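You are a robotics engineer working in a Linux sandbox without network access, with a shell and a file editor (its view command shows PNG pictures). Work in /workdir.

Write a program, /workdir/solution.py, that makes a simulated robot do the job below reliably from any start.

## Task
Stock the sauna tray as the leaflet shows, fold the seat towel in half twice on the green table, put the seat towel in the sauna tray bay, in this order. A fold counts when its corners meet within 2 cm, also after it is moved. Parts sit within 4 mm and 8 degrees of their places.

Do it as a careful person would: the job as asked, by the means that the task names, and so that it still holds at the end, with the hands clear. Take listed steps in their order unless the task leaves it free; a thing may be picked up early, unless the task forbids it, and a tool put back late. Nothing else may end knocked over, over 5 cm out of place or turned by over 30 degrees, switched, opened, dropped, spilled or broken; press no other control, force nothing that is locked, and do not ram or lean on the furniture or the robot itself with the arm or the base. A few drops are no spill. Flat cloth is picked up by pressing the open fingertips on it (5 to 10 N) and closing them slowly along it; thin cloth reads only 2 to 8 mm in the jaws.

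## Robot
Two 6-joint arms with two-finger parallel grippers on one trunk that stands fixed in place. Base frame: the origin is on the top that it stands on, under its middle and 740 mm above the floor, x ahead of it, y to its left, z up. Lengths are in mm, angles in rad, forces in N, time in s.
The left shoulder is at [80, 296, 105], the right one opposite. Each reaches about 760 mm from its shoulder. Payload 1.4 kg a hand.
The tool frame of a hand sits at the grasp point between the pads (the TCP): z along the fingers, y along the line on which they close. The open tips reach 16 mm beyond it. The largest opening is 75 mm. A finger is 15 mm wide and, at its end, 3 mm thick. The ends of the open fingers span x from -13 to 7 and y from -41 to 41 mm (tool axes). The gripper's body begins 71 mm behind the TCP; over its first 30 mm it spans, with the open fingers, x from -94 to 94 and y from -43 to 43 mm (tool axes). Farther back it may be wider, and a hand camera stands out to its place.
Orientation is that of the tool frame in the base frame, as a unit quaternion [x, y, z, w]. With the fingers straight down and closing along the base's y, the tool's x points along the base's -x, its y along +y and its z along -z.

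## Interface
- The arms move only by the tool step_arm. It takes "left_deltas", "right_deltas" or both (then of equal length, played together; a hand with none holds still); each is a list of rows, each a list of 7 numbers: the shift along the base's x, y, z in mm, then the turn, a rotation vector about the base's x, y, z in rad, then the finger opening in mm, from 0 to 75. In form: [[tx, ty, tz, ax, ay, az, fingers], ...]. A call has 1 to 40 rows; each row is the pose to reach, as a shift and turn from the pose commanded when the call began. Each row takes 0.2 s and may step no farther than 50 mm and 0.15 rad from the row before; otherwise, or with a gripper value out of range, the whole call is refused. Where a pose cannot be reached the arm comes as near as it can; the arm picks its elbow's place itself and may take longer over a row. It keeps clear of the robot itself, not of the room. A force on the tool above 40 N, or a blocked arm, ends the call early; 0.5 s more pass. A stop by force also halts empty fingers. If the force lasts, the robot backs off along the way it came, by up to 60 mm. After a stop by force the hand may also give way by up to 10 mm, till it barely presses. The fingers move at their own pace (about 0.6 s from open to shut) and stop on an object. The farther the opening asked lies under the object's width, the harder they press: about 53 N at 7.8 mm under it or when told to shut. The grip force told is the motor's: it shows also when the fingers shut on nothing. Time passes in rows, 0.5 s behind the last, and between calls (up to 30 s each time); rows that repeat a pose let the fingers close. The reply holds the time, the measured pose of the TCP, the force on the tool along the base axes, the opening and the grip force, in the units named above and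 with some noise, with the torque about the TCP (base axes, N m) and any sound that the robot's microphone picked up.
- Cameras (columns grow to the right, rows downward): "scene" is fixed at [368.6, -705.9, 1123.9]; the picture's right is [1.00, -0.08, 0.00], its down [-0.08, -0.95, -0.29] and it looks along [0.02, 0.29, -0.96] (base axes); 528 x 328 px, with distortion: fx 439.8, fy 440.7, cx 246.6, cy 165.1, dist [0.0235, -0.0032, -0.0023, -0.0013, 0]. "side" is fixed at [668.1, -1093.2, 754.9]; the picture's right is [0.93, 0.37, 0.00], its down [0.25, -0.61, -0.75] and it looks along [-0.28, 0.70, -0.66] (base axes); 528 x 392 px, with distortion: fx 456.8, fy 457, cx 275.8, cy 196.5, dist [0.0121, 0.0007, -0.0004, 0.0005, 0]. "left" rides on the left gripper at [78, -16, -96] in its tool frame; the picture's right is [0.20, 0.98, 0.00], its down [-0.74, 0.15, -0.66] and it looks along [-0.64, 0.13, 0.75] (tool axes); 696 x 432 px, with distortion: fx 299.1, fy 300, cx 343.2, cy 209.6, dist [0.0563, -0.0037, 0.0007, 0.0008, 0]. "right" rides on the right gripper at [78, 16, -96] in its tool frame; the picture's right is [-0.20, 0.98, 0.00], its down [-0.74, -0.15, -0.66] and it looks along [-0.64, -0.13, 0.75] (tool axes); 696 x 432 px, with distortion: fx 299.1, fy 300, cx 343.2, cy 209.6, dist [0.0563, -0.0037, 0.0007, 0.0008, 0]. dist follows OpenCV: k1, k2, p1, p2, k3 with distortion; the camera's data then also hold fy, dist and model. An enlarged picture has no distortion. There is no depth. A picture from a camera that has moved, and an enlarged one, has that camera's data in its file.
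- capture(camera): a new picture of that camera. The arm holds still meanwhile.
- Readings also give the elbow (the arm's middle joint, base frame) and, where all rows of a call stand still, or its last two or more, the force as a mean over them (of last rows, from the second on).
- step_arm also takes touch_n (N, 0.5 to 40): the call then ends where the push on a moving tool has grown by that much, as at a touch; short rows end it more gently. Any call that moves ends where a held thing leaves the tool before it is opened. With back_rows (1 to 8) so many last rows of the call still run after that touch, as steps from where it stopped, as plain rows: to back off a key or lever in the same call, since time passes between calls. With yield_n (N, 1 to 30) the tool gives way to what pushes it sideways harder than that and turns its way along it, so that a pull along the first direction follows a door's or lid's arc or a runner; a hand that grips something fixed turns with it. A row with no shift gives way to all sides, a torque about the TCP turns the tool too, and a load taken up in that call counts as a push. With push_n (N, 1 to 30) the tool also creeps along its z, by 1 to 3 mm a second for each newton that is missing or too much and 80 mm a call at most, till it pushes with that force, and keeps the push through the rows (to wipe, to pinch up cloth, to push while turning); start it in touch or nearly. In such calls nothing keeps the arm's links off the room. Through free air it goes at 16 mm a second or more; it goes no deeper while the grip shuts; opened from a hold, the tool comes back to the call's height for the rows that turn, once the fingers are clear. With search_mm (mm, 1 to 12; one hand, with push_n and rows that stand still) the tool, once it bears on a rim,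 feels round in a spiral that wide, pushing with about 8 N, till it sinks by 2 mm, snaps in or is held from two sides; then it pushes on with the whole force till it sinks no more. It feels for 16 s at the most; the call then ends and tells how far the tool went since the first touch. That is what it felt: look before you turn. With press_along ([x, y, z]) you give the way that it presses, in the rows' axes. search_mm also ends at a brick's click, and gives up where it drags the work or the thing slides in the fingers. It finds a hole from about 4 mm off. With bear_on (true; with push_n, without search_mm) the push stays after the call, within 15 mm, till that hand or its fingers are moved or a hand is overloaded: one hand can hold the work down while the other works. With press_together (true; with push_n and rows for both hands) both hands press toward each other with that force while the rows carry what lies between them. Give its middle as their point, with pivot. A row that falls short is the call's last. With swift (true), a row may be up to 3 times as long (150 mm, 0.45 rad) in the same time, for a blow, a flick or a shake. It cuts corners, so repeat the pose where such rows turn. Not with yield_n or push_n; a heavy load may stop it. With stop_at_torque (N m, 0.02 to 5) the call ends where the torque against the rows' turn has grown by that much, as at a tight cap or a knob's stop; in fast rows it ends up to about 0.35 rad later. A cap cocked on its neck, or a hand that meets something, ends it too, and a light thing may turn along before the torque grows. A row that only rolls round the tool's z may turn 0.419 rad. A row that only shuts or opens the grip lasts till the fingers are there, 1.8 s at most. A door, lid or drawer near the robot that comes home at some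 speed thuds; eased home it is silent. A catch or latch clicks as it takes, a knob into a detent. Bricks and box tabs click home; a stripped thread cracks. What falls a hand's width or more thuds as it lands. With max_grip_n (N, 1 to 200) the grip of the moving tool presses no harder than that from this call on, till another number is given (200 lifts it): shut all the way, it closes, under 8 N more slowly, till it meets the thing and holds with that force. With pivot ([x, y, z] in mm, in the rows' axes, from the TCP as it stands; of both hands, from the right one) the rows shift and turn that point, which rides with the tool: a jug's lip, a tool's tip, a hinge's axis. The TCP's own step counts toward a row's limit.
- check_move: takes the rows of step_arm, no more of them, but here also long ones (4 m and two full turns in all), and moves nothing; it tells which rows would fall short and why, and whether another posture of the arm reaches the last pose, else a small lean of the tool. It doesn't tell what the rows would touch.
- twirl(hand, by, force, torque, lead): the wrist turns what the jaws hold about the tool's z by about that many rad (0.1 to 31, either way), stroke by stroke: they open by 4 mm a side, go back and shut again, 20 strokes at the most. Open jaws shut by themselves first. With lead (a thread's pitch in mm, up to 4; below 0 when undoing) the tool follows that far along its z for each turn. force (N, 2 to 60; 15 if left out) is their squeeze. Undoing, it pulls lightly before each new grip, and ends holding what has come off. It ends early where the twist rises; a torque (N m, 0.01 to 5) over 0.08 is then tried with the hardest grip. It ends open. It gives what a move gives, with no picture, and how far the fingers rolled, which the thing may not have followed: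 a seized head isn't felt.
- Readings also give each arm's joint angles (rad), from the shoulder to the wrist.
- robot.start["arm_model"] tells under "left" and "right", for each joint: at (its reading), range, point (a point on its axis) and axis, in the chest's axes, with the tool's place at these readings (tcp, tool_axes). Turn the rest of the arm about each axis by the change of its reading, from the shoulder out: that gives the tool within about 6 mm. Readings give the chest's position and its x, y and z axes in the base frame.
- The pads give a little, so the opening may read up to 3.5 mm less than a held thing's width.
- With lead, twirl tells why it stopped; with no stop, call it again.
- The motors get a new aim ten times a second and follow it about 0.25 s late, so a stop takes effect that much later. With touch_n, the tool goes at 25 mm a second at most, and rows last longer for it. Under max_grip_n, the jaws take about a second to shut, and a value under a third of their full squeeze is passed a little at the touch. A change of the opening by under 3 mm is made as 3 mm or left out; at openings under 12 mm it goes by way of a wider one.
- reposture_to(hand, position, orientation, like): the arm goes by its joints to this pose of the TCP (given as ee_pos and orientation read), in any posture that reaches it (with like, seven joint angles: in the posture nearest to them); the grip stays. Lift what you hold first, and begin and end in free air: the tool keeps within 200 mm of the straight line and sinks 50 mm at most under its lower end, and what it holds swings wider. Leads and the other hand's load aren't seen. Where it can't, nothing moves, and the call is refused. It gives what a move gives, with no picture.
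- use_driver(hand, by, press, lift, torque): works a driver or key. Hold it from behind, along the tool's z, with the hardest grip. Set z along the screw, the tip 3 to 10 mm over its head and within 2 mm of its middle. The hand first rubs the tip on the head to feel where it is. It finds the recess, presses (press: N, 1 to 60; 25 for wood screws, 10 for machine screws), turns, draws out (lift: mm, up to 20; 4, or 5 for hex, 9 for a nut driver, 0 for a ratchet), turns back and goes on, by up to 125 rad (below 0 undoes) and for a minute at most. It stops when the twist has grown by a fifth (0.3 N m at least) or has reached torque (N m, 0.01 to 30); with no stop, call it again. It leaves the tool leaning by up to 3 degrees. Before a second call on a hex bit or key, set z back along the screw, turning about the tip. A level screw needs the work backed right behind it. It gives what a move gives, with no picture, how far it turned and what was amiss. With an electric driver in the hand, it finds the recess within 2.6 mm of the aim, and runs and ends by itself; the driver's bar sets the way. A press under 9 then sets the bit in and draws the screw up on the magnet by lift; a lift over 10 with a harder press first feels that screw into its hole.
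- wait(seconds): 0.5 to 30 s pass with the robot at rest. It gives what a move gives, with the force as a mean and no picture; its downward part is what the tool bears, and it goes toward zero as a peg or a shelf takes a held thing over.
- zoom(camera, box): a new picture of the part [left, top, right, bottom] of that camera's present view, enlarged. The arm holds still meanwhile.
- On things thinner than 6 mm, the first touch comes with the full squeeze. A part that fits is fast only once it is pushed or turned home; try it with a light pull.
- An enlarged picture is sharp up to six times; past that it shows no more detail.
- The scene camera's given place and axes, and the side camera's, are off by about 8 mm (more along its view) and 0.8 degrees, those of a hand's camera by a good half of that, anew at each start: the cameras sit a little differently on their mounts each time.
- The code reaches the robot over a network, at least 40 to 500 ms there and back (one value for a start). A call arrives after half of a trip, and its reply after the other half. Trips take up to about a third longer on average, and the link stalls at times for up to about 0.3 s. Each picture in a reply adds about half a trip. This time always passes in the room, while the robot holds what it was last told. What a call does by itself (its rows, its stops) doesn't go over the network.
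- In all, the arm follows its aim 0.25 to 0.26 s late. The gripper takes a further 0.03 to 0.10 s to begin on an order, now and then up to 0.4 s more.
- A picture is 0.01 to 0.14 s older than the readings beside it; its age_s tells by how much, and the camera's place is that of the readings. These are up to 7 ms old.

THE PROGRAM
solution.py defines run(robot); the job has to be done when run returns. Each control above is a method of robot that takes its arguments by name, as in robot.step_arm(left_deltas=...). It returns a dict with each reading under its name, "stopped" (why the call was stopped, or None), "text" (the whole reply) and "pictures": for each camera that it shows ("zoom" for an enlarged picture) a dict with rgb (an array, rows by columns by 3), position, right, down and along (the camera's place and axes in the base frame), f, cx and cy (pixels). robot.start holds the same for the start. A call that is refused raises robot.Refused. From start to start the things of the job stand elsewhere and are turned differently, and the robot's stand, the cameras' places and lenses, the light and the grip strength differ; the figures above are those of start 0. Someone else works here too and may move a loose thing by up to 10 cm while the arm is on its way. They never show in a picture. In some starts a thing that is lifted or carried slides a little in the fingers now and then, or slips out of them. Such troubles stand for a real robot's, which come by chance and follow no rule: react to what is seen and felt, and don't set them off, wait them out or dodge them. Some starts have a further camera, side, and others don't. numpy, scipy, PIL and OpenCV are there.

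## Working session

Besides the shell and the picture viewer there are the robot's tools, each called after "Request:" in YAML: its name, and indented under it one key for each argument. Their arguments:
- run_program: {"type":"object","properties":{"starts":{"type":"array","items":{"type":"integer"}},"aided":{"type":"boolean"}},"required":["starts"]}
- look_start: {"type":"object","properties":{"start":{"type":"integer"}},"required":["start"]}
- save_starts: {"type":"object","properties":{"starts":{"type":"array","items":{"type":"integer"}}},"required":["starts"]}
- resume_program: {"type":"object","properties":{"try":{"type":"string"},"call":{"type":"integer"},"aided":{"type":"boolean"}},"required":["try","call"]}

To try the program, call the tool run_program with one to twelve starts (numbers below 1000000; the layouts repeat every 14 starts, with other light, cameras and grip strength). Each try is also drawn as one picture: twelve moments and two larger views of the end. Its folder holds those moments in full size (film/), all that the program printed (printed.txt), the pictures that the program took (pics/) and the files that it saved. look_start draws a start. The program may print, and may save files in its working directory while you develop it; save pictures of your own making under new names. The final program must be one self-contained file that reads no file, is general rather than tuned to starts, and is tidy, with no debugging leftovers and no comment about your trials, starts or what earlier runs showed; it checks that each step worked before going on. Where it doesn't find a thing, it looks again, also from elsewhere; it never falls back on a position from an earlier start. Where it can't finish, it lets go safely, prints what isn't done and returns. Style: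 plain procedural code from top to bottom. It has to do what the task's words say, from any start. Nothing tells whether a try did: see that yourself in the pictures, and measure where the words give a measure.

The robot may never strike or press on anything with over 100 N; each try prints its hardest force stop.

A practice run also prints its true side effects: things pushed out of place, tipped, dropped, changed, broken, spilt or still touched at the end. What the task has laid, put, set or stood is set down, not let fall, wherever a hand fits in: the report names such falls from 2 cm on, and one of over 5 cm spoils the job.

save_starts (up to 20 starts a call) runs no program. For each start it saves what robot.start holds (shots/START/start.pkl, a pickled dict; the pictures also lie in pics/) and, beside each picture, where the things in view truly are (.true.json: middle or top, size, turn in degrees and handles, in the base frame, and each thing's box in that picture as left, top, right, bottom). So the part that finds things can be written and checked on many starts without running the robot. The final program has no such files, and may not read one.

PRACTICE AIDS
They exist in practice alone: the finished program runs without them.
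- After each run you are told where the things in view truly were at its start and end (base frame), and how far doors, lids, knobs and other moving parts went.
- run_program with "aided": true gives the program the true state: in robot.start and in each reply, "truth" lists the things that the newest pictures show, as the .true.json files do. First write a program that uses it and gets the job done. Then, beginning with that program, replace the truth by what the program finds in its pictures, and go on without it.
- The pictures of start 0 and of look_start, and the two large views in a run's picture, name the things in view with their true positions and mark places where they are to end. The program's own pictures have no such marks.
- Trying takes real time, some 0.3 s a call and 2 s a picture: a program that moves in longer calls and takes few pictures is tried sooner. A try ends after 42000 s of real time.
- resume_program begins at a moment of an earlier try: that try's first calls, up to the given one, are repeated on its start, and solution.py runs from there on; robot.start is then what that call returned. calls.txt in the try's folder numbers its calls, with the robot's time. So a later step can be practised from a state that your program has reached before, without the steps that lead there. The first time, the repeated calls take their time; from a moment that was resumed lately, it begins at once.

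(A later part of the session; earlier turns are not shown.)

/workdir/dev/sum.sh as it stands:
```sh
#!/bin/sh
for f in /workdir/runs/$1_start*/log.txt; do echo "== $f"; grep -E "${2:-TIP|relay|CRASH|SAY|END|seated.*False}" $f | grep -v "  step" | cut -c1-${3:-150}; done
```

Request:
run_program:
  starts: [132,133,134,135,136,137,138,139,140,141,142,143]
  aided: true

```text
start 132: the program ran to its end; ended at 1649 s after 885 calls; force stops 0; side effects: none; picture: runs/066_start132/film.png
truly, at the start (base frame, mm): tar shampoo bottle middle [371.0, -255.0, 57.0], turned -62.0 degrees; lotion bottle middle [395.0, -372.0, 52.0], turned 45.0 degrees; birch scent bottle middle [248.0, -354.0, 49.0], turned -20.0 degrees; sauna honey bottle middle [198.0, -441.0, 40.0], turned 47.0 degrees; tar soap bar middle [298.0, -384.0, 35.0], turned 28.0 degrees; sauna sand timer middle [476.0, -253.0, 9.0], turned -35.0 degrees; nail brush middle [330.0, -333.0, 43.0], turned -30.0 degrees; pumice stone middle [159.0, -283.0, 38.0], turned -147.0 degrees; seat towel middle [230.0, -108.0, 20.0], its own corners [[192.0, -101.0, 3.0], [103.0, -118.0, 4.0], [221.0, -235.0, 4.0], [339.0, 27.0, 3.0]], 32% lying open; green table top [375.0, -191.0, 0.0], turned -45.0 degrees; sauna tray bay top [541.0, -463.0, 5.0], turned -45.0 degrees; sauna tray middle [502.0, -502.0, 15.0], turned -45.0 degrees; leaflet middle [778.0, -270.0, 133.0], turned -44.0 degrees
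truly, at the end (base frame, mm): tar shampoo bottle middle [465.0, -675.0, 63.0], turned -106.0 degrees; lotion bottle middle [331.0, -537.0, 58.0], turned 16.0 degrees; birch scent bottle middle [421.0, -630.0, 55.0], turned 25.0 degrees; sauna honey bottle middle [377.0, -587.0, 46.0], turned 106.0 degrees; tar soap bar middle [505.0, -627.0, 41.0], turned -45.0 degrees; sauna sand timer middle [459.0, -583.0, 71.0], turned -45.0 degrees; nail brush middle [417.0, -541.0, 49.0], turned -46.0 degrees; pumice stone middle [373.0, -496.0, 44.0], turned 135.0 degrees; seat towel middle [384.0, -86.0, 8.0], its own corners [[431.0, 80.0, 5.0], [474.0, -222.0, 15.0], [337.0, -281.0, 3.0], [209.0, 27.0, 7.0]], 53% lying open; green table top [375.0, -191.0, 0.0], turned -45.0 degrees; sauna tray bay top [541.0, -463.0, 5.0], turned -45.0 degrees
Trying again: the arms would meet.
Trying again: the arms would meet.
Trying again: the arms would meet.
Stopped because the arms would meet. Not done: the towel is not folded twice; the towel is not laid in the bay.
885 t1649 END cpu 130 rss 386 8

start 133: the program ran to its end; ended at 1965 s after 883 calls; force stops 0; side effects: none; picture: runs/066_start133/film.png
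truly, at the start (base frame, mm): tar shampoo bottle middle [359.0, -279.0, 57.0], turned 29.0 degrees; lotion bottle middle [349.0, -385.0, 52.0], turned -66.0 degrees; birch scent bottle middle [234.0, -344.0, 49.0], turned -147.0 degrees; sauna honey bottle middle [148.0, -348.0, 40.0], turned -157.0 degrees; tar soap bar middle [287.0, -465.0, 35.0], turned 36.0 degrees; sauna sand timer middle [446.0, -292.0, 9.0], turned -32.0 degrees; nail brush middle [223.0, -458.0, 43.0], turned 60.0 degrees; pumice stone middle [261.0, -387.0, 38.0], turned 59.0 degrees; seat towel middle [279.0, -169.0, 21.0], its own corners [[249.0, -160.0, 3.0], [154.0, -158.0, 5.0], [246.0, -286.0, 5.0], [402.0, -49.0, 3.0]], 30% lying open; green table top [375.0, -191.0, 0.0], turned -45.0 degrees; sauna tray bay top [541.0, -463.0, 5.0], turned -45.0 degrees; sauna tray middle [502.0, -502.0, 15.0], turned -45.0 degrees
truly, at the end (base frame, mm): tar shampoo bottle middle [467.0, -674.0, 63.0], turned 0.0 degrees; lotion bottle middle [331.0, -539.0, 58.0], turned -97.0 degrees; birch scent bottle middle [420.0, -630.0, 55.0], turned 108.0 degrees; sauna honey bottle middle [377.0, -583.0, 46.0], turned 113.0 degrees; tar soap bar middle [506.0, -627.0, 41.0], turned -45.0 degrees; sauna sand timer middle [459.0, -583.0, 71.0], turned -45.0 degrees; nail brush middle [418.0, -542.0, 49.0], turned -45.0 degrees; pumice stone middle [374.0, -496.0, 44.0], turned 133.0 degrees; seat towel middle [379.0, 24.0, 15.0], its own corners [[331.0, 120.0, 3.0], [270.0, 142.0, 3.0], [398.0, 15.0, 15.0], [502.0, -78.0, 3.0]], 36% lying open; green table top [375.0, -191.0, 0.0], turned -45.0 degrees; sauna tray bay top [541.0, -463.0, 5.0], turned -45.0 degrees
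Trying again: the arms would meet.
Trying again: the arms would meet.
Trying again: the arms would meet.
Trying again: the towel is no longer where it was.
Trying again: the towel slipped out of the fingers.
Stopped because the towel would not lie flat. Not done: the towel is not folded twice; the towel is not laid in the bay.
883 t1965 END cpu 95 rss 371 8

start 134: the program ran to its end; ended at 2748 s after 1230 calls; force stops 0; side effects: none; picture: runs/066_start134/film.png
truly, at the start (base frame, mm): tar shampoo bottle middle [317.0, -431.0, 57.0], turned 14.0 degrees; lotion bottle middle [381.0, -381.0, 52.0], turned -130.0 degrees; birch scent bottle middle [232.0, -488.0, 49.0], turned -176.0 degrees; sauna honey bottle middle [282.0, -367.0, 40.0], turned -59.0 degrees; tar soap bar middle [173.0, -437.0, 35.0], turned 120.0 degrees; sauna sand timer middle [458.0, -277.0, 9.0], turned -51.0 degrees; nail brush middle [403.0, -198.0, 43.0], turned -158.0 degrees; pumice stone middle [154.0, -278.0, 38.0], turned 53.0 degrees; seat towel middle [223.0, -124.0, 20.0], its own corners [[189.0, -124.0, 3.0], [96.0, -152.0, 8.0], [230.0, -249.0, 3.0], [311.0, 32.0, 3.0]], 31% lying open; green table top [375.0, -191.0, 0.0], turned -45.0 degrees; sauna tray bay top [541.0, -463.0, 5.0], turned -45.0 degrees; sauna tray middle [502.0, -502.0, 15.0], turned -45.0 degrees; leaflet middle [717.0, -275.0, 133.0], turned -43.0 degrees
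truly, at the end (base frame, mm): tar shampoo bottle middle [466.0, -675.0, 63.0], turned 12.0 degrees; lotion bottle middle [331.0, -537.0, 58.0], turned -161.0 degrees; birch scent bottle middle [421.0, -630.0, 55.0], turned 16.0 degrees; sauna honey bottle middle [376.0, -585.0, 46.0], turned -119.0 degrees; tar soap bar middle [506.0, -627.0, 41.0], turned -45.0 degrees; sauna sand timer middle [459.0, -583.0, 71.0], turned -45.0 degrees; nail brush middle [417.0, -542.0, 49.0], turned 135.0 degrees; pumice stone middle [373.0, -495.0, 44.0], turned -45.0 degrees; seat towel middle [529.0, -453.0, 19.0], its own corners [[523.0, -569.0, 15.0], [527.0, -586.0, 17.0], [522.0, -577.0, 28.0], [528.0, -574.0, 9.0]], 26% lying open; green table top [375.0, -191.0, 0.0], turned -45.0 degrees; sauna tray bay top [541.0, -463.0, 5.0], turned -45.0 degrees
Trying again: the nail brush slipped in the fingers.
Trying again: the soap slipped in the fingers.
Trying again: the arms would meet.
Trying again: the fold is not even.
Trying again: the towel would not lie flat.
The tray is stocked, and the folded towel lies in its bay.
1230 t2746 END cpu 168 rss 364 8

start 135: the program ran to its end; ended at 1916 s after 1011 calls; force stops 0; side effects: none; picture: runs/066_start135/film.png
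truly, at the start (base frame, mm): tar shampoo bottle middle [397.0, -239.0, 57.0], turned 113.0 degrees; lotion bottle middle [373.0, -379.0, 52.0], turned -59.0 degrees; birch scent bottle middle [272.0, -360.0, 49.0], turned -129.0 degrees; sauna honey bottle middle [160.0, -397.0, 40.0], turned -115.0 degrees; tar soap bar middle [319.0, -405.0, 35.0], turned -28.0 degrees; sauna sand timer middle [459.0, -298.0, 9.0], turned -41.0 degrees; nail brush middle [357.0, -283.0, 43.0], turned -65.0 degrees; pumice stone middle [205.0, -317.0, 38.0], turned 137.0 degrees; seat towel middle [283.0, -120.0, 21.0], its own corners [[249.0, -109.0, 3.0], [158.0, -122.0, 5.0], [261.0, -235.0, 5.0], [357.0, 1.0, 3.0]], 28% lying open; green table top [375.0, -191.0, 0.0], turned -45.0 degrees; sauna tray bay top [541.0, -463.0, 5.0], turned -45.0 degrees; sauna tray middle [502.0, -502.0, 15.0], turned -45.0 degrees; leaflet middle [726.0, -247.0, 133.0], turned -36.0 degrees
truly, at the end (base frame, mm): tar shampoo bottle middle [466.0, -676.0, 63.0], turned 69.0 degrees; lotion bottle middle [332.0, -538.0, 58.0], turned -89.0 degrees; birch scent bottle middle [420.0, -629.0, 55.0], turned 21.0 degrees; sauna honey bottle middle [378.0, -584.0, 46.0], turned 95.0 degrees; tar soap bar middle [506.0, -628.0, 41.0], turned -45.0 degrees; sauna sand timer middle [458.0, -582.0, 71.0], turned -45.0 degrees; nail brush middle [418.0, -540.0, 49.0], turned -45.0 degrees; pumice stone middle [373.0, -495.0, 44.0], turned 136.0 degrees; seat towel middle [359.0, 15.0, 13.0], its own corners [[523.0, -99.0, 21.0], [410.0, 4.0, 43.0], [345.0, 137.0, 3.0], [273.0, 148.0, 3.0]], 32% lying open; green table top [375.0, -191.0, 0.0], turned -45.0 degrees; sauna tray bay top [541.0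, -463.0, 5.0], turned -45.0 degrees
Trying again: the towel is no longer where it was.
Trying again: the arms would meet.
Trying again: the arms would meet.
Trying again: the arms would meet.
Trying again: the right arm fell short of its goal.
Trying again: the right arm fell short of its goal.
Trying again: the right arm fell short of its goal.
Stopped because the towel would not lie flat. Not done: the towel is not folded twice; the towel is not laid in the bay.
1011 t1916 END cpu 110 rss 382 8

start 136: the program ran to its end; ended at 1664 s after 784 calls; force stops 0; side effects: none; picture: runs/066_start136/film.png
truly, at the start (base frame, mm): tar shampoo bottle middle [376.0, -264.0, 57.0], turned 66.0 degrees; lotion bottle middle [357.0, -399.0, 52.0], turned -63.0 degrees; birch scent bottle middle [216.0, -346.0, 49.0], turned -41.0 degrees; sauna honey bottle middle [273.0, -443.0, 40.0], turned 39.0 degrees; tar soap bar middle [231.0, -405.0, 35.0], turned 30.0 degrees; sauna sand timer middle [463.0, -269.0, 9.0], turned -42.0 degrees; nail brush middle [391.0, -353.0, 43.0], turned 93.0 degrees; pumice stone middle [172.0, -389.0, 38.0], turned 58.0 degrees; seat towel middle [230.0, -118.0, 22.0], its own corners [[203.0, -99.0, 3.0], [110.0, -88.0, 5.0], [171.0, -218.0, 5.0], [370.0, -20.0, 3.0]], 29% lying open; green table top [375.0, -191.0, 0.0], turned -45.0 degrees; sauna tray bay top [541.0, -463.0, 5.0], turned -45.0 degrees; sauna tray middle [502.0, -502.0, 15.0], turned -45.0 degrees
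truly, at the end (base frame, mm): tar shampoo bottle middle [466.0, -675.0, 63.0], turned 35.0 degrees; lotion bottle middle [331.0, -538.0, 58.0], turned -93.0 degrees; birch scent bottle middle [421.0, -631.0, 55.0], turned 21.0 degrees; sauna honey bottle middle [375.0, -584.0, 46.0], turned 54.0 degrees; tar soap bar middle [505.0, -628.0, 41.0], turned -45.0 degrees; sauna sand timer middle [458.0, -582.0, 71.0], turned -46.0 degrees; nail brush middle [419.0, -541.0, 49.0], turned -45.0 degrees; pumice stone middle [372.0, -496.0, 44.0], turned 135.0 degrees; seat towel middle [524.0, -453.0, 18.0], its own corners [[518.0, -570.0, 28.0], [511.0, -568.0, 9.0], [513.0, -567.0, 15.0], [508.0, -588.0, 12.0]], 27% lying open; green table top [375.0, -191.0, 0.0], turned -45.0 degrees; sauna tray bay top [541.0, -463.0, 5.0], turned -45.0 degrees
Trying again: the soap slipped in the fingers.
Trying again: the soap does not go into its pocket.
Trying again: the arms would meet.
Trying again: the arms would meet.
The tray is stocked, and the folded towel lies in its bay.
784 t1662 END cpu 95 rss 347 8

start 137: the program ran to its end; ended at 1640 s after 782 calls; force stops 0; side effects: none; picture: runs/066_start137/film.png
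truly, at the start (base frame, mm): tar shampoo bottle middle [280.0, -460.0, 57.0], turned -133.0 degrees; lotion bottle middle [419.0, -204.0, 52.0], turned -52.0 degrees; birch scent bottle middle [304.0, -328.0, 49.0], turned 95.0 degrees; sauna honey bottle middle [175.0, -342.0, 40.0], turned 51.0 degrees; tar soap bar middle [350.0, -264.0, 35.0], turned -135.0 degrees; sauna sand timer middle [374.0, -346.0, 9.0], turned -49.0 degrees; nail brush middle [199.0, -427.0, 43.0], turned -88.0 degrees; pumice stone middle [234.0, -389.0, 38.0], turned -64.0 degrees; seat towel middle [276.0, -142.0, 21.0], its own corners [[243.0, -131.0, 3.0], [152.0, -144.0, 4.0], [249.0, -253.0, 4.0], [352.0, -19.0, 3.0]], 28% lying open; green table top [375.0, -191.0, 0.0], turned -45.0 degrees; sauna tray bay top [541.0, -463.0, 5.0], turned -45.0 degrees; sauna tray middle [502.0, -502.0, 15.0], turned -45.0 degrees
truly, at the end (base frame, mm): tar shampoo bottle middle [466.0, -675.0, 63.0], turned -149.0 degrees; lotion bottle middle [330.0, -539.0, 58.0], turned 85.0 degrees; birch scent bottle middle [421.0, -631.0, 55.0], turned -128.0 degrees; sauna honey bottle middle [377.0, -585.0, 46.0], turned -41.0 degrees; tar soap bar middle [504.0, -629.0, 41.0], turned 135.0 degrees; sauna sand timer middle [459.0, -582.0, 71.0], turned -45.0 degrees; nail brush middle [418.0, -542.0, 49.0], turned -45.0 degrees; pumice stone middle [373.0, -495.0, 44.0], turned -45.0 degrees; seat towel middle [399.0, -72.0, 11.0], its own corners [[415.0, 83.0, 20.0], [421.0, -244.0, 19.0], [379.0, -244.0, 3.0], [240.0, 51.0, 5.0]], 48% lying open; green table top [375.0, -191.0, 0.0], turned -45.0 degrees; sauna tray bay top [541.0, -463.0, 5.0], turned -45.0 degrees
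Trying again: the birch bottle slipped in the fingers.
Trying again: the lotion bottle slipped in the fingers.
Trying again: the arms would meet.
Trying again: the arms would meet.
Trying again: the arms would meet.
Stopped because the arms would meet. Not done: the towel is not folded twice; the towel is not laid in the bay.
782 t1640 END cpu 186 rss 373 8

start 138: the program ran to its end; ended at 2042 s after 1073 calls; force stops 0; side effects: none; picture: runs/066_start138/film.png
truly, at the start (base frame, mm): tar shampoo bottle middle [381.0, -262.0, 57.0], turned -43.0 degrees; lotion bottle middle [256.0, -347.0, 52.0], turned -31.0 degrees; birch scent bottle middle [262.0, -477.0, 49.0], turned -61.0 degrees; sauna honey bottle middle [157.0, -282.0, 40.0], turned -98.0 degrees; tar soap bar middle [334.0, -365.0, 35.0], turned -176.0 degrees; sauna sand timer middle [437.0, -307.0, 9.0], turned -49.0 degrees; nail brush middle [402.0, -199.0, 43.0], turned -82.0 degrees; pumice stone middle [128.0, -384.0, 38.0], turned 112.0 degrees; seat towel middle [240.0, -164.0, 21.0], its own corners [[210.0, -152.0, 3.0], [114.0, -163.0, 6.0], [216.0, -281.0, 4.0], [318.0, -46.0, 3.0]], 28% lying open; green table top [375.0, -191.0, 0.0], turned -45.0 degrees; sauna tray bay top [541.0, -463.0, 5.0], turned -45.0 degrees; sauna tray middle [502.0, -502.0, 15.0], turned -45.0 degrees; leaflet middle [726.0, -233.0, 133.0], turned -46.0 degrees
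truly, at the end (base frame, mm): tar shampoo bottle middle [465.0, -675.0, 63.0], turned -74.0 degrees; lotion bottle middle [331.0, -538.0, 58.0], turned -63.0 degrees; birch scent bottle middle [420.0, -630.0, 55.0], turned -167.0 degrees; sauna honey bottle middle [376.0, -583.0, 46.0], turned -7.0 degrees; tar soap bar middle [507.0, -628.0, 41.0], turned 135.0 degrees; sauna sand timer middle [459.0, -581.0, 71.0], turned -45.0 degrees; nail brush middle [418.0, -540.0, 49.0], turned -46.0 degrees; pumice stone middle [373.0, -495.0, 44.0], turned 135.0 degrees; seat towel middle [435.0, -99.0, 18.0], its own corners [[315.0, 112.0, 11.0], [360.0, -64.0, 2.0], [532.0, -142.0, 47.0], [536.0, -175.0, 12.0]], 31% lying open; green table top [375.0, -191.0, 0.0], turned -45.0 degrees; sauna tray bay top [541.0, -463.0, 5.0], turned -45.0 degrees
Trying again: the arms would meet.
Trying again: the arms would meet.
Trying again: the arms would meet.
Stopped because the towel would not lie flat. Not done: the towel is not folded twice; the towel is not laid in the bay.
1073 t2042 END cpu 155 rss 359 8

start 139: the program ran to its end; ended at 2129 s after 1021 calls; force stops 0; side effects: none; picture: runs/066_start139/film.png
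truly, at the start (base frame, mm): tar shampoo bottle middle [446.0, -171.0, 57.0], turned -172.0 degrees; lotion bottle middle [266.0, -372.0, 52.0], turned -109.0 degrees; birch scent bottle middle [258.0, -497.0, 49.0], turned 87.0 degrees; sauna honey bottle middle [221.0, -420.0, 40.0], turned -56.0 degrees; tar soap bar middle [302.0, -447.0, 35.0], turned -28.0 degrees; sauna sand timer middle [441.0, -292.0, 9.0], turned -46.0 degrees; nail brush middle [399.0, -223.0, 43.0], turned -173.0 degrees; pumice stone middle [377.0, -371.0, 38.0], turned -64.0 degrees; seat towel middle [232.0, -166.0, 21.0], its own corners [[199.0, -159.0, 3.0], [106.0, -171.0, 4.0], [215.0, -284.0, 6.0], [327.0, -31.0, 3.0]], 29% lying open; green table top [375.0, -191.0, 0.0], turned -45.0 degrees; sauna tray bay top [541.0, -463.0, 5.0], turned -45.0 degrees; sauna tray middle [502.0, -502.0, 15.0], turned -45.0 degrees
truly, at the end (base frame, mm): tar shampoo bottle middle [466.0, -675.0, 63.0], turned 141.0 degrees; lotion bottle middle [331.0, -539.0, 58.0], turned -138.0 degrees; birch scent bottle middle [422.0, -629.0, 55.0], turned 55.0 degrees; sauna honey bottle middle [378.0, -584.0, 46.0], turned -130.0 degrees; tar soap bar middle [506.0, -628.0, 41.0], turned -45.0 degrees; sauna sand timer middle [459.0, -580.0, 71.0], turned -45.0 degrees; nail brush middle [418.0, -542.0, 49.0], turned -46.0 degrees; pumice stone middle [374.0, -495.0, 44.0], turned -45.0 degrees; seat towel middle [351.0, 13.0, 16.0], its own corners [[343.0, 48.0, 3.0], [435.0, -73.0, 16.0], [404.0, -80.0, 3.0], [277.0, 143.0, 3.0]], 33% lying open; green table top [375.0, -191.0, 0.0], turned -45.0 degrees; sauna tray bay top [541.0, -463.0, 5.0], turned -45.0 degrees
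Trying again: the sand timer is no longer where it was.
Trying again: the arms would meet.
Trying again: the arms would meet.
Trying again: the towel would not lie flat.
Stopped because the towel's lower corners do not lie flat. Not done: the towel is not folded twice; the towel is not laid in the bay.
1021 t2129 END cpu 108 rss 335 8

start 140: the program ran to its end; ended at 1030 s after 568 calls; force stops 0; side effects: none; picture: runs/066_start140/film.png
truly, at the start (base frame, mm): tar shampoo bottle middle [446.0, -172.0, 57.0], turned 150.0 degrees; lotion bottle middle [362.0, -381.0, 52.0], turned -80.0 degrees; birch scent bottle middle [277.0, -473.0, 49.0], turned 8.0 degrees; sauna honey bottle middle [161.0, -324.0, 40.0], turned -136.0 degrees; tar soap bar middle [194.0, -393.0, 35.0], turned -39.0 degrees; sauna sand timer middle [464.0, -266.0, 9.0], turned -49.0 degrees; nail brush middle [276.0, -357.0, 43.0], turned 11.0 degrees; pumice stone middle [342.0, -276.0, 38.0], turned -110.0 degrees; seat towel middle [214.0, -137.0, 21.0], its own corners [[191.0, -116.0, 3.0], [102.0, -80.0, 6.0], [129.0, -212.0, 8.0], [345.0, -72.0, 3.0]], 27% lying open; green table top [375.0, -191.0, 0.0], turned -45.0 degrees; sauna tray bay top [541.0, -463.0, 5.0], turned -45.0 degrees; sauna tray middle [502.0, -502.0, 15.0], turned -45.0 degrees
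truly, at the end (base frame, mm): tar shampoo bottle middle [466.0, -675.0, 63.0], turned 135.0 degrees; lotion bottle middle [330.0, -537.0, 58.0], turned -109.0 degrees; birch scent bottle middle [420.0, -630.0, 55.0], turned -83.0 degrees; sauna honey bottle middle [376.0, -584.0, 46.0], turned -48.0 degrees; tar soap bar middle [505.0, -629.0, 41.0], turned -45.0 degrees; sauna sand timer middle [457.0, -582.0, 71.0], turned -45.0 degrees; nail brush middle [417.0, -541.0, 49.0], turned -45.0 degrees; pumice stone middle [373.0, -497.0, 44.0], turned 136.0 degrees; seat towel middle [525.0, -444.0, 18.0], its own corners [[521.0, -571.0, 26.0], [544.0, -559.0, 9.0], [543.0, -557.0, 15.0], [528.0, -578.0, 9.0]], 27% lying open; green table top [375.0, -191.0, 0.0], turned -45.0 degrees; sauna tray bay top [541.0, -463.0, 5.0], turned -45.0 degrees
Trying again: the towel slipped out of the fingers.
The tray is stocked, and the folded towel lies in its bay.
568 t1029 END cpu 102 rss 336 8

start 141: the program ran to its end; ended at 1470 s after 829 calls; force stops 0; side effects: none; picture: runs/066_start141/film.png
truly, at the start (base frame, mm): tar shampoo bottle middle [466.0, -176.0, 57.0], turned 115.0 degrees; lotion bottle middle [417.0, -241.0, 52.0], turned -8.0 degrees; birch scent bottle middle [280.0, -426.0, 49.0], turned 175.0 degrees; sauna honey bottle middle [140.0, -359.0, 40.0], turned -57.0 degrees; tar soap bar middle [357.0, -401.0, 35.0], turned -115.0 degrees; sauna sand timer middle [437.0, -313.0, 9.0], turned -37.0 degrees; nail brush middle [351.0, -314.0, 43.0], turned 159.0 degrees; pumice stone middle [233.0, -380.0, 38.0], turned -74.0 degrees; seat towel middle [233.0, -166.0, 21.0], its own corners [[197.0, -155.0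, 3.0], [108.0, -168.0, 4.0], [208.0, -282.0, 5.0], [326.0, -29.0, 3.0]], 29% lying open; green table top [375.0, -191.0, 0.0], turned -45.0 degrees; sauna tray bay top [541.0, -463.0, 5.0], turned -45.0 degrees; sauna tray middle [502.0, -502.0, 15.0], turned -45.0 degrees
truly, at the end (base frame, mm): tar shampoo bottle middle [468.0, -674.0, 63.0], turned 54.0 degrees; lotion bottle middle [332.0, -538.0, 58.0], turned -66.0 degrees; birch scent bottle middle [420.0, -629.0, 55.0], turned -34.0 degrees; sauna honey bottle middle [377.0, -586.0, 46.0], turned -100.0 degrees; tar soap bar middle [505.0, -628.0, 41.0], turned 135.0 degrees; sauna sand timer middle [459.0, -581.0, 71.0], turned -45.0 degrees; nail brush middle [418.0, -540.0, 49.0], turned -45.0 degrees; pumice stone middle [373.0, -496.0, 44.0], turned -44.0 degrees; seat towel middle [394.0, -82.0, 8.0], its own corners [[423.0, 88.0, 23.0], [472.0, -202.0, 16.0], [319.0, -284.0, 3.0], [230.0, 41.0, 5.0]], 56% lying open; green table top [375.0, -191.0, 0.0], turned -45.0 degrees; sauna tray bay top [541.0, -463.0, 5.0], turned -45.0 degrees
Trying again: the honey bottle is no longer where it was.
Trying again: the arms would meet.
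Trying again: the arms would meet.
Trying again: the arms would meet.
Stopped because the arms would meet. Not done: the towel is not folded twice; the towel is not laid in the bay.
829 t1470 END cpu 103 rss 411 8

start 142: the program ran to its end; ended at 1983 s after 1044 calls; force stops 0; side effects: none; picture: runs/066_start142/film.png
truly, at the start (base frame, mm): tar shampoo bottle middle [453.0, -198.0, 57.0], turned -25.0 degrees; lotion bottle middle [154.0, -330.0, 52.0], turned 131.0 degrees; birch scent bottle middle [250.0, -316.0, 49.0], turned -47.0 degrees; sauna honey bottle middle [179.0, -428.0, 40.0], turned -138.0 degrees; tar soap bar middle [300.0, -375.0, 35.0], turned 103.0 degrees; sauna sand timer middle [482.0, -267.0, 9.0], turned -44.0 degrees; nail brush middle [354.0, -253.0, 43.0], turned -136.0 degrees; pumice stone middle [242.0, -461.0, 38.0], turned 78.0 degrees; seat towel middle [217.0, -139.0, 21.0], its own corners [[182.0, -137.0, 3.0], [99.0, -172.0, 3.0], [236.0, -263.0, 3.0], [270.0, 8.0, 3.0]], 29% lying open; green table top [375.0, -191.0, 0.0], turned -45.0 degrees; sauna tray bay top [541.0, -463.0, 5.0], turned -45.0 degrees; sauna tray middle [502.0, -502.0, 15.0], turned -45.0 degrees
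truly, at the end (base frame, mm): tar shampoo bottle middle [467.0, -677.0, 63.0], turned -40.0 degrees; lotion bottle middle [329.0, -538.0, 58.0], turned 13.0 degrees; birch scent bottle middle [421.0, -630.0, 55.0], turned 148.0 degrees; sauna honey bottle middle [376.0, -583.0, 46.0], turned 118.0 degrees; tar soap bar middle [504.0, -629.0, 41.0], turned 135.0 degrees; sauna sand timer middle [459.0, -581.0, 71.0], turned -45.0 degrees; nail brush middle [417.0, -540.0, 49.0], turned -45.0 degrees; pumice stone middle [372.0, -496.0, 44.0], turned 135.0 degrees; seat towel middle [311.0, -118.0, 6.0], its own corners [[121.0, -154.0, 9.0], [431.0, -264.0, 3.0], [432.0, -264.0, 11.0], [235.0, -76.0, 14.0]], 50% lying open; green table top [375.0, -191.0, 0.0], turned -45.0 degrees; sauna tray bay top [541.0, -463.0, 5.0], turned -45.0 degrees
Trying again: the arms would meet.
Trying again: the towel would not lie flat.
Trying again: the left arm fell short of its goal.
Stopped because the left arm fell short of its goal. Not done: the towel is not folded twice; the towel is not laid in the bay.
1044 t1983 END cpu 103 rss 328 8

start 143: the program ran to its end; ended at 565 s after 346 calls; force stops 0; side effects: none; picture: runs/066_start143/film.png
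truly, at the start (base frame, mm): tar shampoo bottle middle [389.0, -237.0, 57.0], turned 175.0 degrees; lotion bottle middle [214.0, -383.0, 52.0], turned 178.0 degrees; birch scent bottle middle [288.0, -411.0, 49.0], turned -101.0 degrees; sauna honey bottle middle [158.0, -332.0, 40.0], turned 169.0 degrees; tar soap bar middle [381.0, -367.0, 35.0], turned 99.0 degrees; sauna sand timer middle [453.0, -283.0, 9.0], turned -45.0 degrees; nail brush middle [314.0, -304.0, 43.0], turned -63.0 degrees; pumice stone middle [256.0, -505.0, 38.0], turned 50.0 degrees; seat towel middle [253.0, -141.0, 22.0], its own corners [[225.0, -122.0, 3.0], [132.0, -112.0, 5.0], [191.0, -238.0, 6.0], [366.0, -44.0, 3.0]], 27% lying open; green table top [375.0, -191.0, 0.0], turned -45.0 degrees; sauna tray bay top [541.0, -463.0, 5.0], turned -45.0 degrees; sauna tray middle [502.0, -502.0, 15.0], turned -45.0 degrees
truly, at the end (base frame, mm): tar shampoo bottle middle [460.0, -674.0, 63.0], turned 124.0 degrees; lotion bottle middle [214.0, -383.0, 52.0], turned 178.0 degrees; birch scent bottle middle [288.0, -411.0, 49.0], turned -101.0 degrees; sauna honey bottle middle [158.0, -332.0, 40.0], turned 169.0 degrees; tar soap bar middle [501.0, -627.0, 41.0], turned 134.0 degrees; sauna sand timer middle [455.0, -580.0, 71.0], turned -46.0 degrees; nail brush middle [414.0, -538.0, 49.0], turned -46.0 degrees; pumice stone middle [369.0, -495.0, 44.0], turned -46.0 degrees; seat towel middle [253.0, -141.0, 22.0], its own corners [[225.0, -122.0, 3.0], [132.0, -112.0, 5.0], [191.0, -238.0, 6.0], [366.0, -44.0, 3.0]], 27% lying open; green table top [375.0, -191.0, 0.0], turned -45.0 degrees; sauna tray bay top [538.0, -463.0, 5.0], turned -46.0 degrees; sauna tray middle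 [499.0, -502.0, 15.0], turned -46.0 degrees
Trying again: the soap does not go into its pocket.
Trying again: the tar bottle does not go into its pocket.
cv2.error: OpenCV(4.12.0) /io/opencv/modules/imgproc/src/filter.dispatch.cpp:145: error: (-215:Assertion failed) 0 <= anchor.x && anchor.x < ksize.width && 0 <= anchor.y && anchor.y < ksize.height in function 'init'
346 t564 END cpu 79 rss 363 4
```

```bash
cd /workdir; pkill -f "free -m" ; sort -n tmp/mem.txt | tail -1; for s in 132 133 137 141; do echo == $s; sed -n '/PLACE_FRAMES/,$p' runs/066_start$s/log.txt | grep -B6 -m1 "would meet" | cut -c1-170; done; grep CRASH runs/066_start143/log.txt | cut -c1-900
```

```text
3765
== 132
415 t721  outline l415 894 TRUE 176 -41 90 | 461 -164 86 | 457 -257 3 | 145 -148 9 open 0.58
415 t721  corner 138 -154 square 89 runs [184  66] true#3 err -6.9 -6.1 -4.0
415 t721  corner 638 -326 BLUNT 33 runs [38 12] true#2 err 181.0 -69.0 2.0
416 t721  outline r416 325 TRUE 176 -41 90 | 461 -164 86 | 457 -257 3 | 145 -148 9 open 0.58
416 t721  corner 355 -226 BLUNT 81 runs [ 12 120] true#2 err -102.1 30.8 2.0
416 t721  corner 457 -259 square 92 runs [108  84] true#2 err -0.3 -2.2 2.0
416 t721 SAY Trying again: the arms would meet.
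== 133
369 t755  outline l369 809 TRUE 177 -40 92 | 456 -165 86 | 471 -244 3 | 150 -148 3 open 0.56
369 t755  corner 149 -153 square 92 runs [178  58] true#3 err -0.8 -4.5 2.0
369 t755  corner 481 -263 BLUNT 122 runs [84 12] true#2 err 10.3 -19.0 2.0
370 t755  outline r370 339 TRUE 177 -40 92 | 456 -165 86 | 471 -244 3 | 150 -148 3 open 0.56
370 t755  corner 361 -213 BLUNT 78 runs [ 12 130] true#2 err -110.4 30.6 2.0
370 t755  corner 474 -243 square 88 runs [116  38] true#2 err 3.2 0.6 2.0
370 t755 SAY Trying again: the arms would meet.
== 137
484 t958  outline l484 749 TRUE 178 -40 95 | 458 -164 85 | 444 -261 3 | 133 -143 8 open 0.58
484 t958  corner 132 -147 square 86 runs [166  76] true#3 err -0.7 -3.9 -3.0
484 t958  corner 482 -265 BLUNT 158 runs [118  12] true#2 err 38.4 -3.5 2.0
485 t958  outline r485 360 TRUE 178 -40 95 | 458 -164 85 | 444 -261 3 | 133 -143 8 open 0.58
485 t958  corner 353 -230 BLUNT 84 runs [ 12 108] true#2 err -91.0 30.7 2.0
485 t958  corner 443 -263 square 94 runs [96 96] true#2 err -0.5 -1.8 2.0
485 t958 SAY Trying again: the arms would meet.
== 141
445 t711  outline l445 713 TRUE 175 -39 90 | 460 -164 95 | 455 -252 3 | 141 -145 7 open 0.57
445 t711  corner 137 -153 square 86 runs [176  66] true#3 err -3.8 -7.6 -2.0
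445 t711  corner 471 -265 BLUNT 44 runs [130  12] true#2 err 15.7 -13.0 2.0
446 t711  outline r446 328 TRUE 175 -39 90 | 460 -164 95 | 455 -252 3 | 141 -145 7 open 0.57
446 t711  corner 353 -219 BLUNT 81 runs [ 12 118] true#2 err -101.7 33.4 2.0
446 t711  corner 455 -253 square 93 runs [108  80] true#2 err 0.4 -0.8 2.0
446 t711 SAY Trying again: the arms would meet.
346 t564 CRASH cv2.error: OpenCV(4.12.0) /io/opencv/modules/imgproc/src/filter.dispatch.cpp:145: error: (-215:Assertion failed) 0 <= anchor.x && anchor.x < ksize.width && 0 <= anchor.y && anchor.y < ksize.height in function 'init' < 971, in candidates < 1009, in find_parts < 1469, in search < 1479, in look_over < 1735, in stock < 2405, in run < 2525, in run < Traceback (most recent call last):
```

```bash
cd /workdir; sh dev/sum.sh 066 "SAY|STACK|SIDES|STRETCH|FIRST_FOLD|SECOND_FOLD" 90 | cut -d' ' -f1,3- | sed 's/SAY Trying again: the/!/' | awk '/^==/{printf "\n"} {printf "%s; ",$0}' | cut -c1-900
```

```text
==; 367 STRETCH; 372 STRETCH 316; 382 FIRST_FOLD; 416 ! arms would meet.; 418 STRETCH; 422 STRETCH 293; 464 STRETCH; 468 STRETCH 292; 478 FIRST_FOLD; 513 ! arms would meet.; 515 STRETCH; 519 STRETCH 290; 558 STRETCH; 562 STRETCH 288; 572 FIRST_FOLD; 604 ! arms would meet.; 606 STRETCH; 610 STRETCH 293; 664 STRETCH; 675 STRETCH 506; 713 STRETCH; 723 STRETCH 419; 773 STRETCH; 784 STRETCH 487; 824 STRETCH; 828 STRETCH 290; 838 FIRST_FOLD; 873 STRETCH; 877 STRETCH 293; 885 SAY Stopped because the arms would meet. Not done: the towel is not folded twice; 
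==; 324 STRETCH; 329 STRETCH 313; 339 FIRST_FOLD; 370 ! arms would meet.; 372 STRETCH; 376 STRETCH 291; 417 STRETCH; 421 STRETCH 295; 431 FIRST_FOLD; 462 ! arms would meet.; 464 STRETCH; 468 STRETCH 291; 508 STRETCH; 512 STRETCH 296; 522 FIRST_FOLD; 554 ! arms would meet.; 556 STRETCH; 560 STRETCH 291; 591 ! towel is no longer where it was.; 636 STRETCH; 643 STRETCH 337; 682 ! towel slipped out of the fingers.; 722 STRETCH; 727 STRETCH 316; 770 STRETCH; 777 STRETCH 375; 815 STRETCH; 824 STRETCH 419; 866 STRETCH; 875 STRETCH 417; 883 SAY Stopped because the towel would not lie flat. Not done: the towel is not fol; 
==; 110 ! nail brush slipped in the fingers.; 197 ! soap slipped in the fingers.; 499 STRETCH; 504 STRETCH 310; 514 FIRST_FOLD; 546 ! arms would meet.; 548 STRETCH; 552 STRETCH 291; 592 STRETCH; 596 STRETCH 291; 636 STRETCH; 640 STRETCH 298; 650 FIRST_FOLD; 692 SIDES 338 331 199 201; 692 STACK fold1 top-bottom near 5 3 13 far -1 2 8; 692 SECOND_FOLD; 743 ! fold is not even.; 788 STRETCH; 792 STRETCH 245; 832 STRETCH; 839 STRETCH 268; 880 STRETCH; 884 STRETCH 295; 927 STRETCH; 933 STRETCH 338; 972 STRETCH; 976 STRETCH 298; 1014 STRETCH; 1018 STRETCH 284; 1055 STRETCH; 1067 STRETCH 504; 1072 ! towel would not lie flat.; 1107 STRETCH; 1112 STRETCH 312; 1122 FIRST_FOLD; 1166 SIDES 345 334 205 199; 1166 STACK fold1 top-bottom near -0 12 6 far -4 0 6; 1166 SECOND_FOLD; 1204 SIDES 152 165 199 209; 1204 STACK fold2 -3 4 3 | -7 4 9 | 9 -6 13 | 2 -3 26 max 19; 1229 STACK bay 0 4 9 | -7 4 15 | 8 -5
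==; 350 ! towel is no longer where it was.; 387 STRETCH; 394 STRETCH 324; 404 FIRST_FOLD; 436 ! arms would meet.; 438 STRETCH; 441 STRETCH 286; 480 STRETCH; 484 STRETCH 295; 494 FIRST_FOLD; 525 ! arms would meet.; 527 STRETCH; 531 STRETCH 289; 572 STRETCH; 576 STRETCH 291; 586 FIRST_FOLD; 621 ! arms would meet.; 623 STRETCH; 626 STRETCH 285; 668 STRETCH; 671 STRETCH 221; 710 STRETCH; 721 STRETCH 433; 723 ! right arm fell short of its goal.; 725 STRETCH; 734 STRETCH 406; 776 STRETCH; 787 STRETCH 510; 829 STRETCH; 839 STRETCH 434; 870 ! right arm fell short of its goal.; 910 STRETCH; 919 STRETCH 392; 977 STRETCH; 988 STRETCH 468; 990 ! right arm fell short of its goal.; 992 STRETCH; 1003 STRETCH 448; 1011 SAY Stopped because the towel would not lie flat. Not done: the towel is not fo; 
==; 99 ! soap slipped in the fingers.; 166 ! soap does not go into its pocket.; 426 STRETCH; 431 STRETCH 305; 441 FIRST_FOLD; 472 ! arms would meet.; 474 STRETCH; 478 STRETCH 286; 515 STRETCH; 519 STRETCH 297; 529 FIRST_FOLD; 565 ! arms would meet.; 567 STRETCH; 570 STRETCH 283; 613 STRETCH; 616 STRETCH 221; 657 STRETCH; 661 STRETCH 285; 671 FIRST_FOLD; 715 SIDES 341 339 199 199; 715 STACK fold1 top-bottom near -3 3 6 far -1 0 8; 715 SECOND_FOLD; 758 SIDES 173 168 197 184; 758 STACK fold2 -5 3 3 | -4 3 9 | 6 -17 10 | 3 11 27 max 28; 783 STACK bay -5 3 9 | 7 -14 12 | -4 5 15 | 2 6 28 max 22; 784 SAY The tray is stocked, and the folded towel lies in its bay.; 
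==; 211 ! birch bottle slipped in the fingers.; 243 ! lotion bottle slipped in the fingers.; 432 STRETCH; 439 STRETCH 320; 449 FIRST_FOLD; 485 ! arms would meet.; 487 STRETCH; 491 STRETCH 292; 529 STRETCH; 533 STRETCH 296; 548 FIRST_FOLD; 580 ! arms would meet.; 582 STRETCH; 586 STRETCH 290; 627 STRETCH; 630 STRETCH 280; 640 FIRST_FOLD; 674 ! arms would meet.; 676 STRETCH; 680 STRETCH 291; 718 STRETCH; 721 STRETCH 279; 736 FIRST_FOLD; 770 STRETCH; 774 STRETCH 292; 782 SAY Stopped because the arms would meet. Not done: the towel is not folded twice; 
==; 413 STRETCH; 420 STRETCH 303; 460 STRETCH; 463 STRETCH 266; 501 STRETCH; 505 STRETCH 295; 515 FIRST_FOLD; 551 ! arms would meet.; 553 STRETCH; 557 STRETCH 293; 597 STRETCH; 601 STRETCH 293; 611 FIRST_FOLD; 644 ! arms would meet.; 646 STRETCH; 650 STRETCH 286; 689 STRETCH; 693 STRETCH 294; 703 FIRST_FOLD; 736 ! arms would meet.; 738 STRETCH; 742 STRETCH 287; 784 STRETCH; 788 STRETCH 285; 824 STRETCH; 827 STRETCH 268; 868 STRETCH; 878 STRETCH 445; 920 STRETCH; 926 STRETCH 330; 965 STRETCH; 970 STRETCH 299; 1009 STRETCH; 1020 STRETCH 470; 1060 STRETCH; 1065 STRETCH 313; 1073 SAY Stopped because the towel would not lie flat. Not done: the towel is not fo; 
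==; 130 ! sand timer is no longer where it was.; 360 STRETCH; 366 STRETCH 317; 376 FIRST_FOLD; 408 ! arms would meet.; 410 STRETCH; 414 STRETCH 292; 456 STRETCH; 460 STRETCH 291; 470 FIRST_FOLD; 502 ! arms would meet.; 504 STRETCH; 508 STRETCH 290; 549 STRETCH; 554 STRETCH 315; 594 STRETCH; 598 STRETCH 297; 638 STRETCH; 642 STRETCH 287; 680 STRETCH; 690 STRETCH 444; 741 STRETCH; 745 STRETCH 298; 785 STRETCH; 790 STRETCH 316; 832 STRETCH; 845 STRETCH 507; 850 ! towel would not lie flat.; 883 STRETCH; 889 STRETCH 343; 929 STRETCH; 936 STRETCH 359; 946 FIRST_FOLD; 1005 STRETCH; 1013 STRETCH 391; 1021 SAY Stopped because the towel's lower corners do not lie flat. Not done: the to; 
==; 366 STRETCH; 373 STRETCH 311; 416 STRETCH; 420 STRETCH 296; 430 FIRST_FOLD; 475 SIDES 339 332 195 199; 475 STACK fold1 top-bottom near -1 -0 15 far -1 0 9; 475 SECOND_FOLD; 520 SIDES 150 165 196 219; 520 STACK fold2 -0 10 3 | -0 10 8 | 1 -20 9 | -1 -0 28 max 30; 536 ! towel slipped out of the fingers.; 542 SIDES 149 167 194 217; 542 STACK fold2 4 13 3 | 0 -16 7 | 3 12 8 | -7 -8 22 max 29; 567 STACK bay 2 12 9 | 4 -13 9 | -0 13 15 | -6 -13 26 max 26; 568 SAY The tray is stocked, and the folded towel lies in its bay.; 
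==; 257 ! honey bottle is no longer where it was.; 394 STRETCH; 399 STRETCH 304; 409 FIRST_FOLD; 446 ! arms would meet.; 448 STRETCH; 451 STRETCH 282; 493 STRETCH; 497 STRETCH 295; 507 FIRST_FOLD; 545 ! arms would meet.; 547 STRETCH; 550 STRETCH 285; 593 STRETCH; 596 STRETCH 279; 606 FIRST_FOLD; 637 ! arms would meet.; 639 STRETCH; 642 STRETCH 283; 681 STRETCH; 684 STRETCH 278; 726 STRETCH; 729 STRETCH 279; 768 STRETCH; 771 STRETCH 272; 781 FIRST_FOLD; 817 STRETCH; 821 STRETCH 292; 829 SAY Stopped because the arms would meet. Not done: the towel is not folded twice; 
==; 337 STRETCH; 343 STRETCH 309; 353 FIRST_FOLD; 385 ! arms would meet.; 387 STRETCH; 390 STRETCH 287; 446 STRETCH; 451 STRETCH 315; 518 STRETCH; 526 STRETCH 392; 564 STRETCH; 572 STRETCH 378; 611 STRETCH; 616 STRETCH 313; 657 STRETCH; 665 STRETCH 386; 704 STRETCH; 708 STRETCH 292; 752 STRETCH; 760 STRETCH 398; 765 ! towel would not lie flat.; 800 STRETCH; 808 STRETCH 366; 849 STRETCH; 853 STRETCH 280; 891 STRETCH; 895 STRETCH 301; 933 STRETCH; 937 STRETCH 298; 947 FIRST_FOLD; 989 SIDES 340 337 196 200; 989 STACK fold1 top-bottom near 4 -3 15 far 0 0 9; 989 SECOND_FOLD; 1010 ! left arm fell short of its goal.; 1018 SIDES 337 330 193 200; 1018 STACK fold1 top-bottom near 77 108 6 far 0 -1 8; 1018 SECOND_FOLD; 1044 SAY Stopped because the left arm fell short of its goal. Not done: the towel is; 
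==; 142 ! soap does not go into its pocket.; 276 ! tar bottle does not go into its pocket.; 
```

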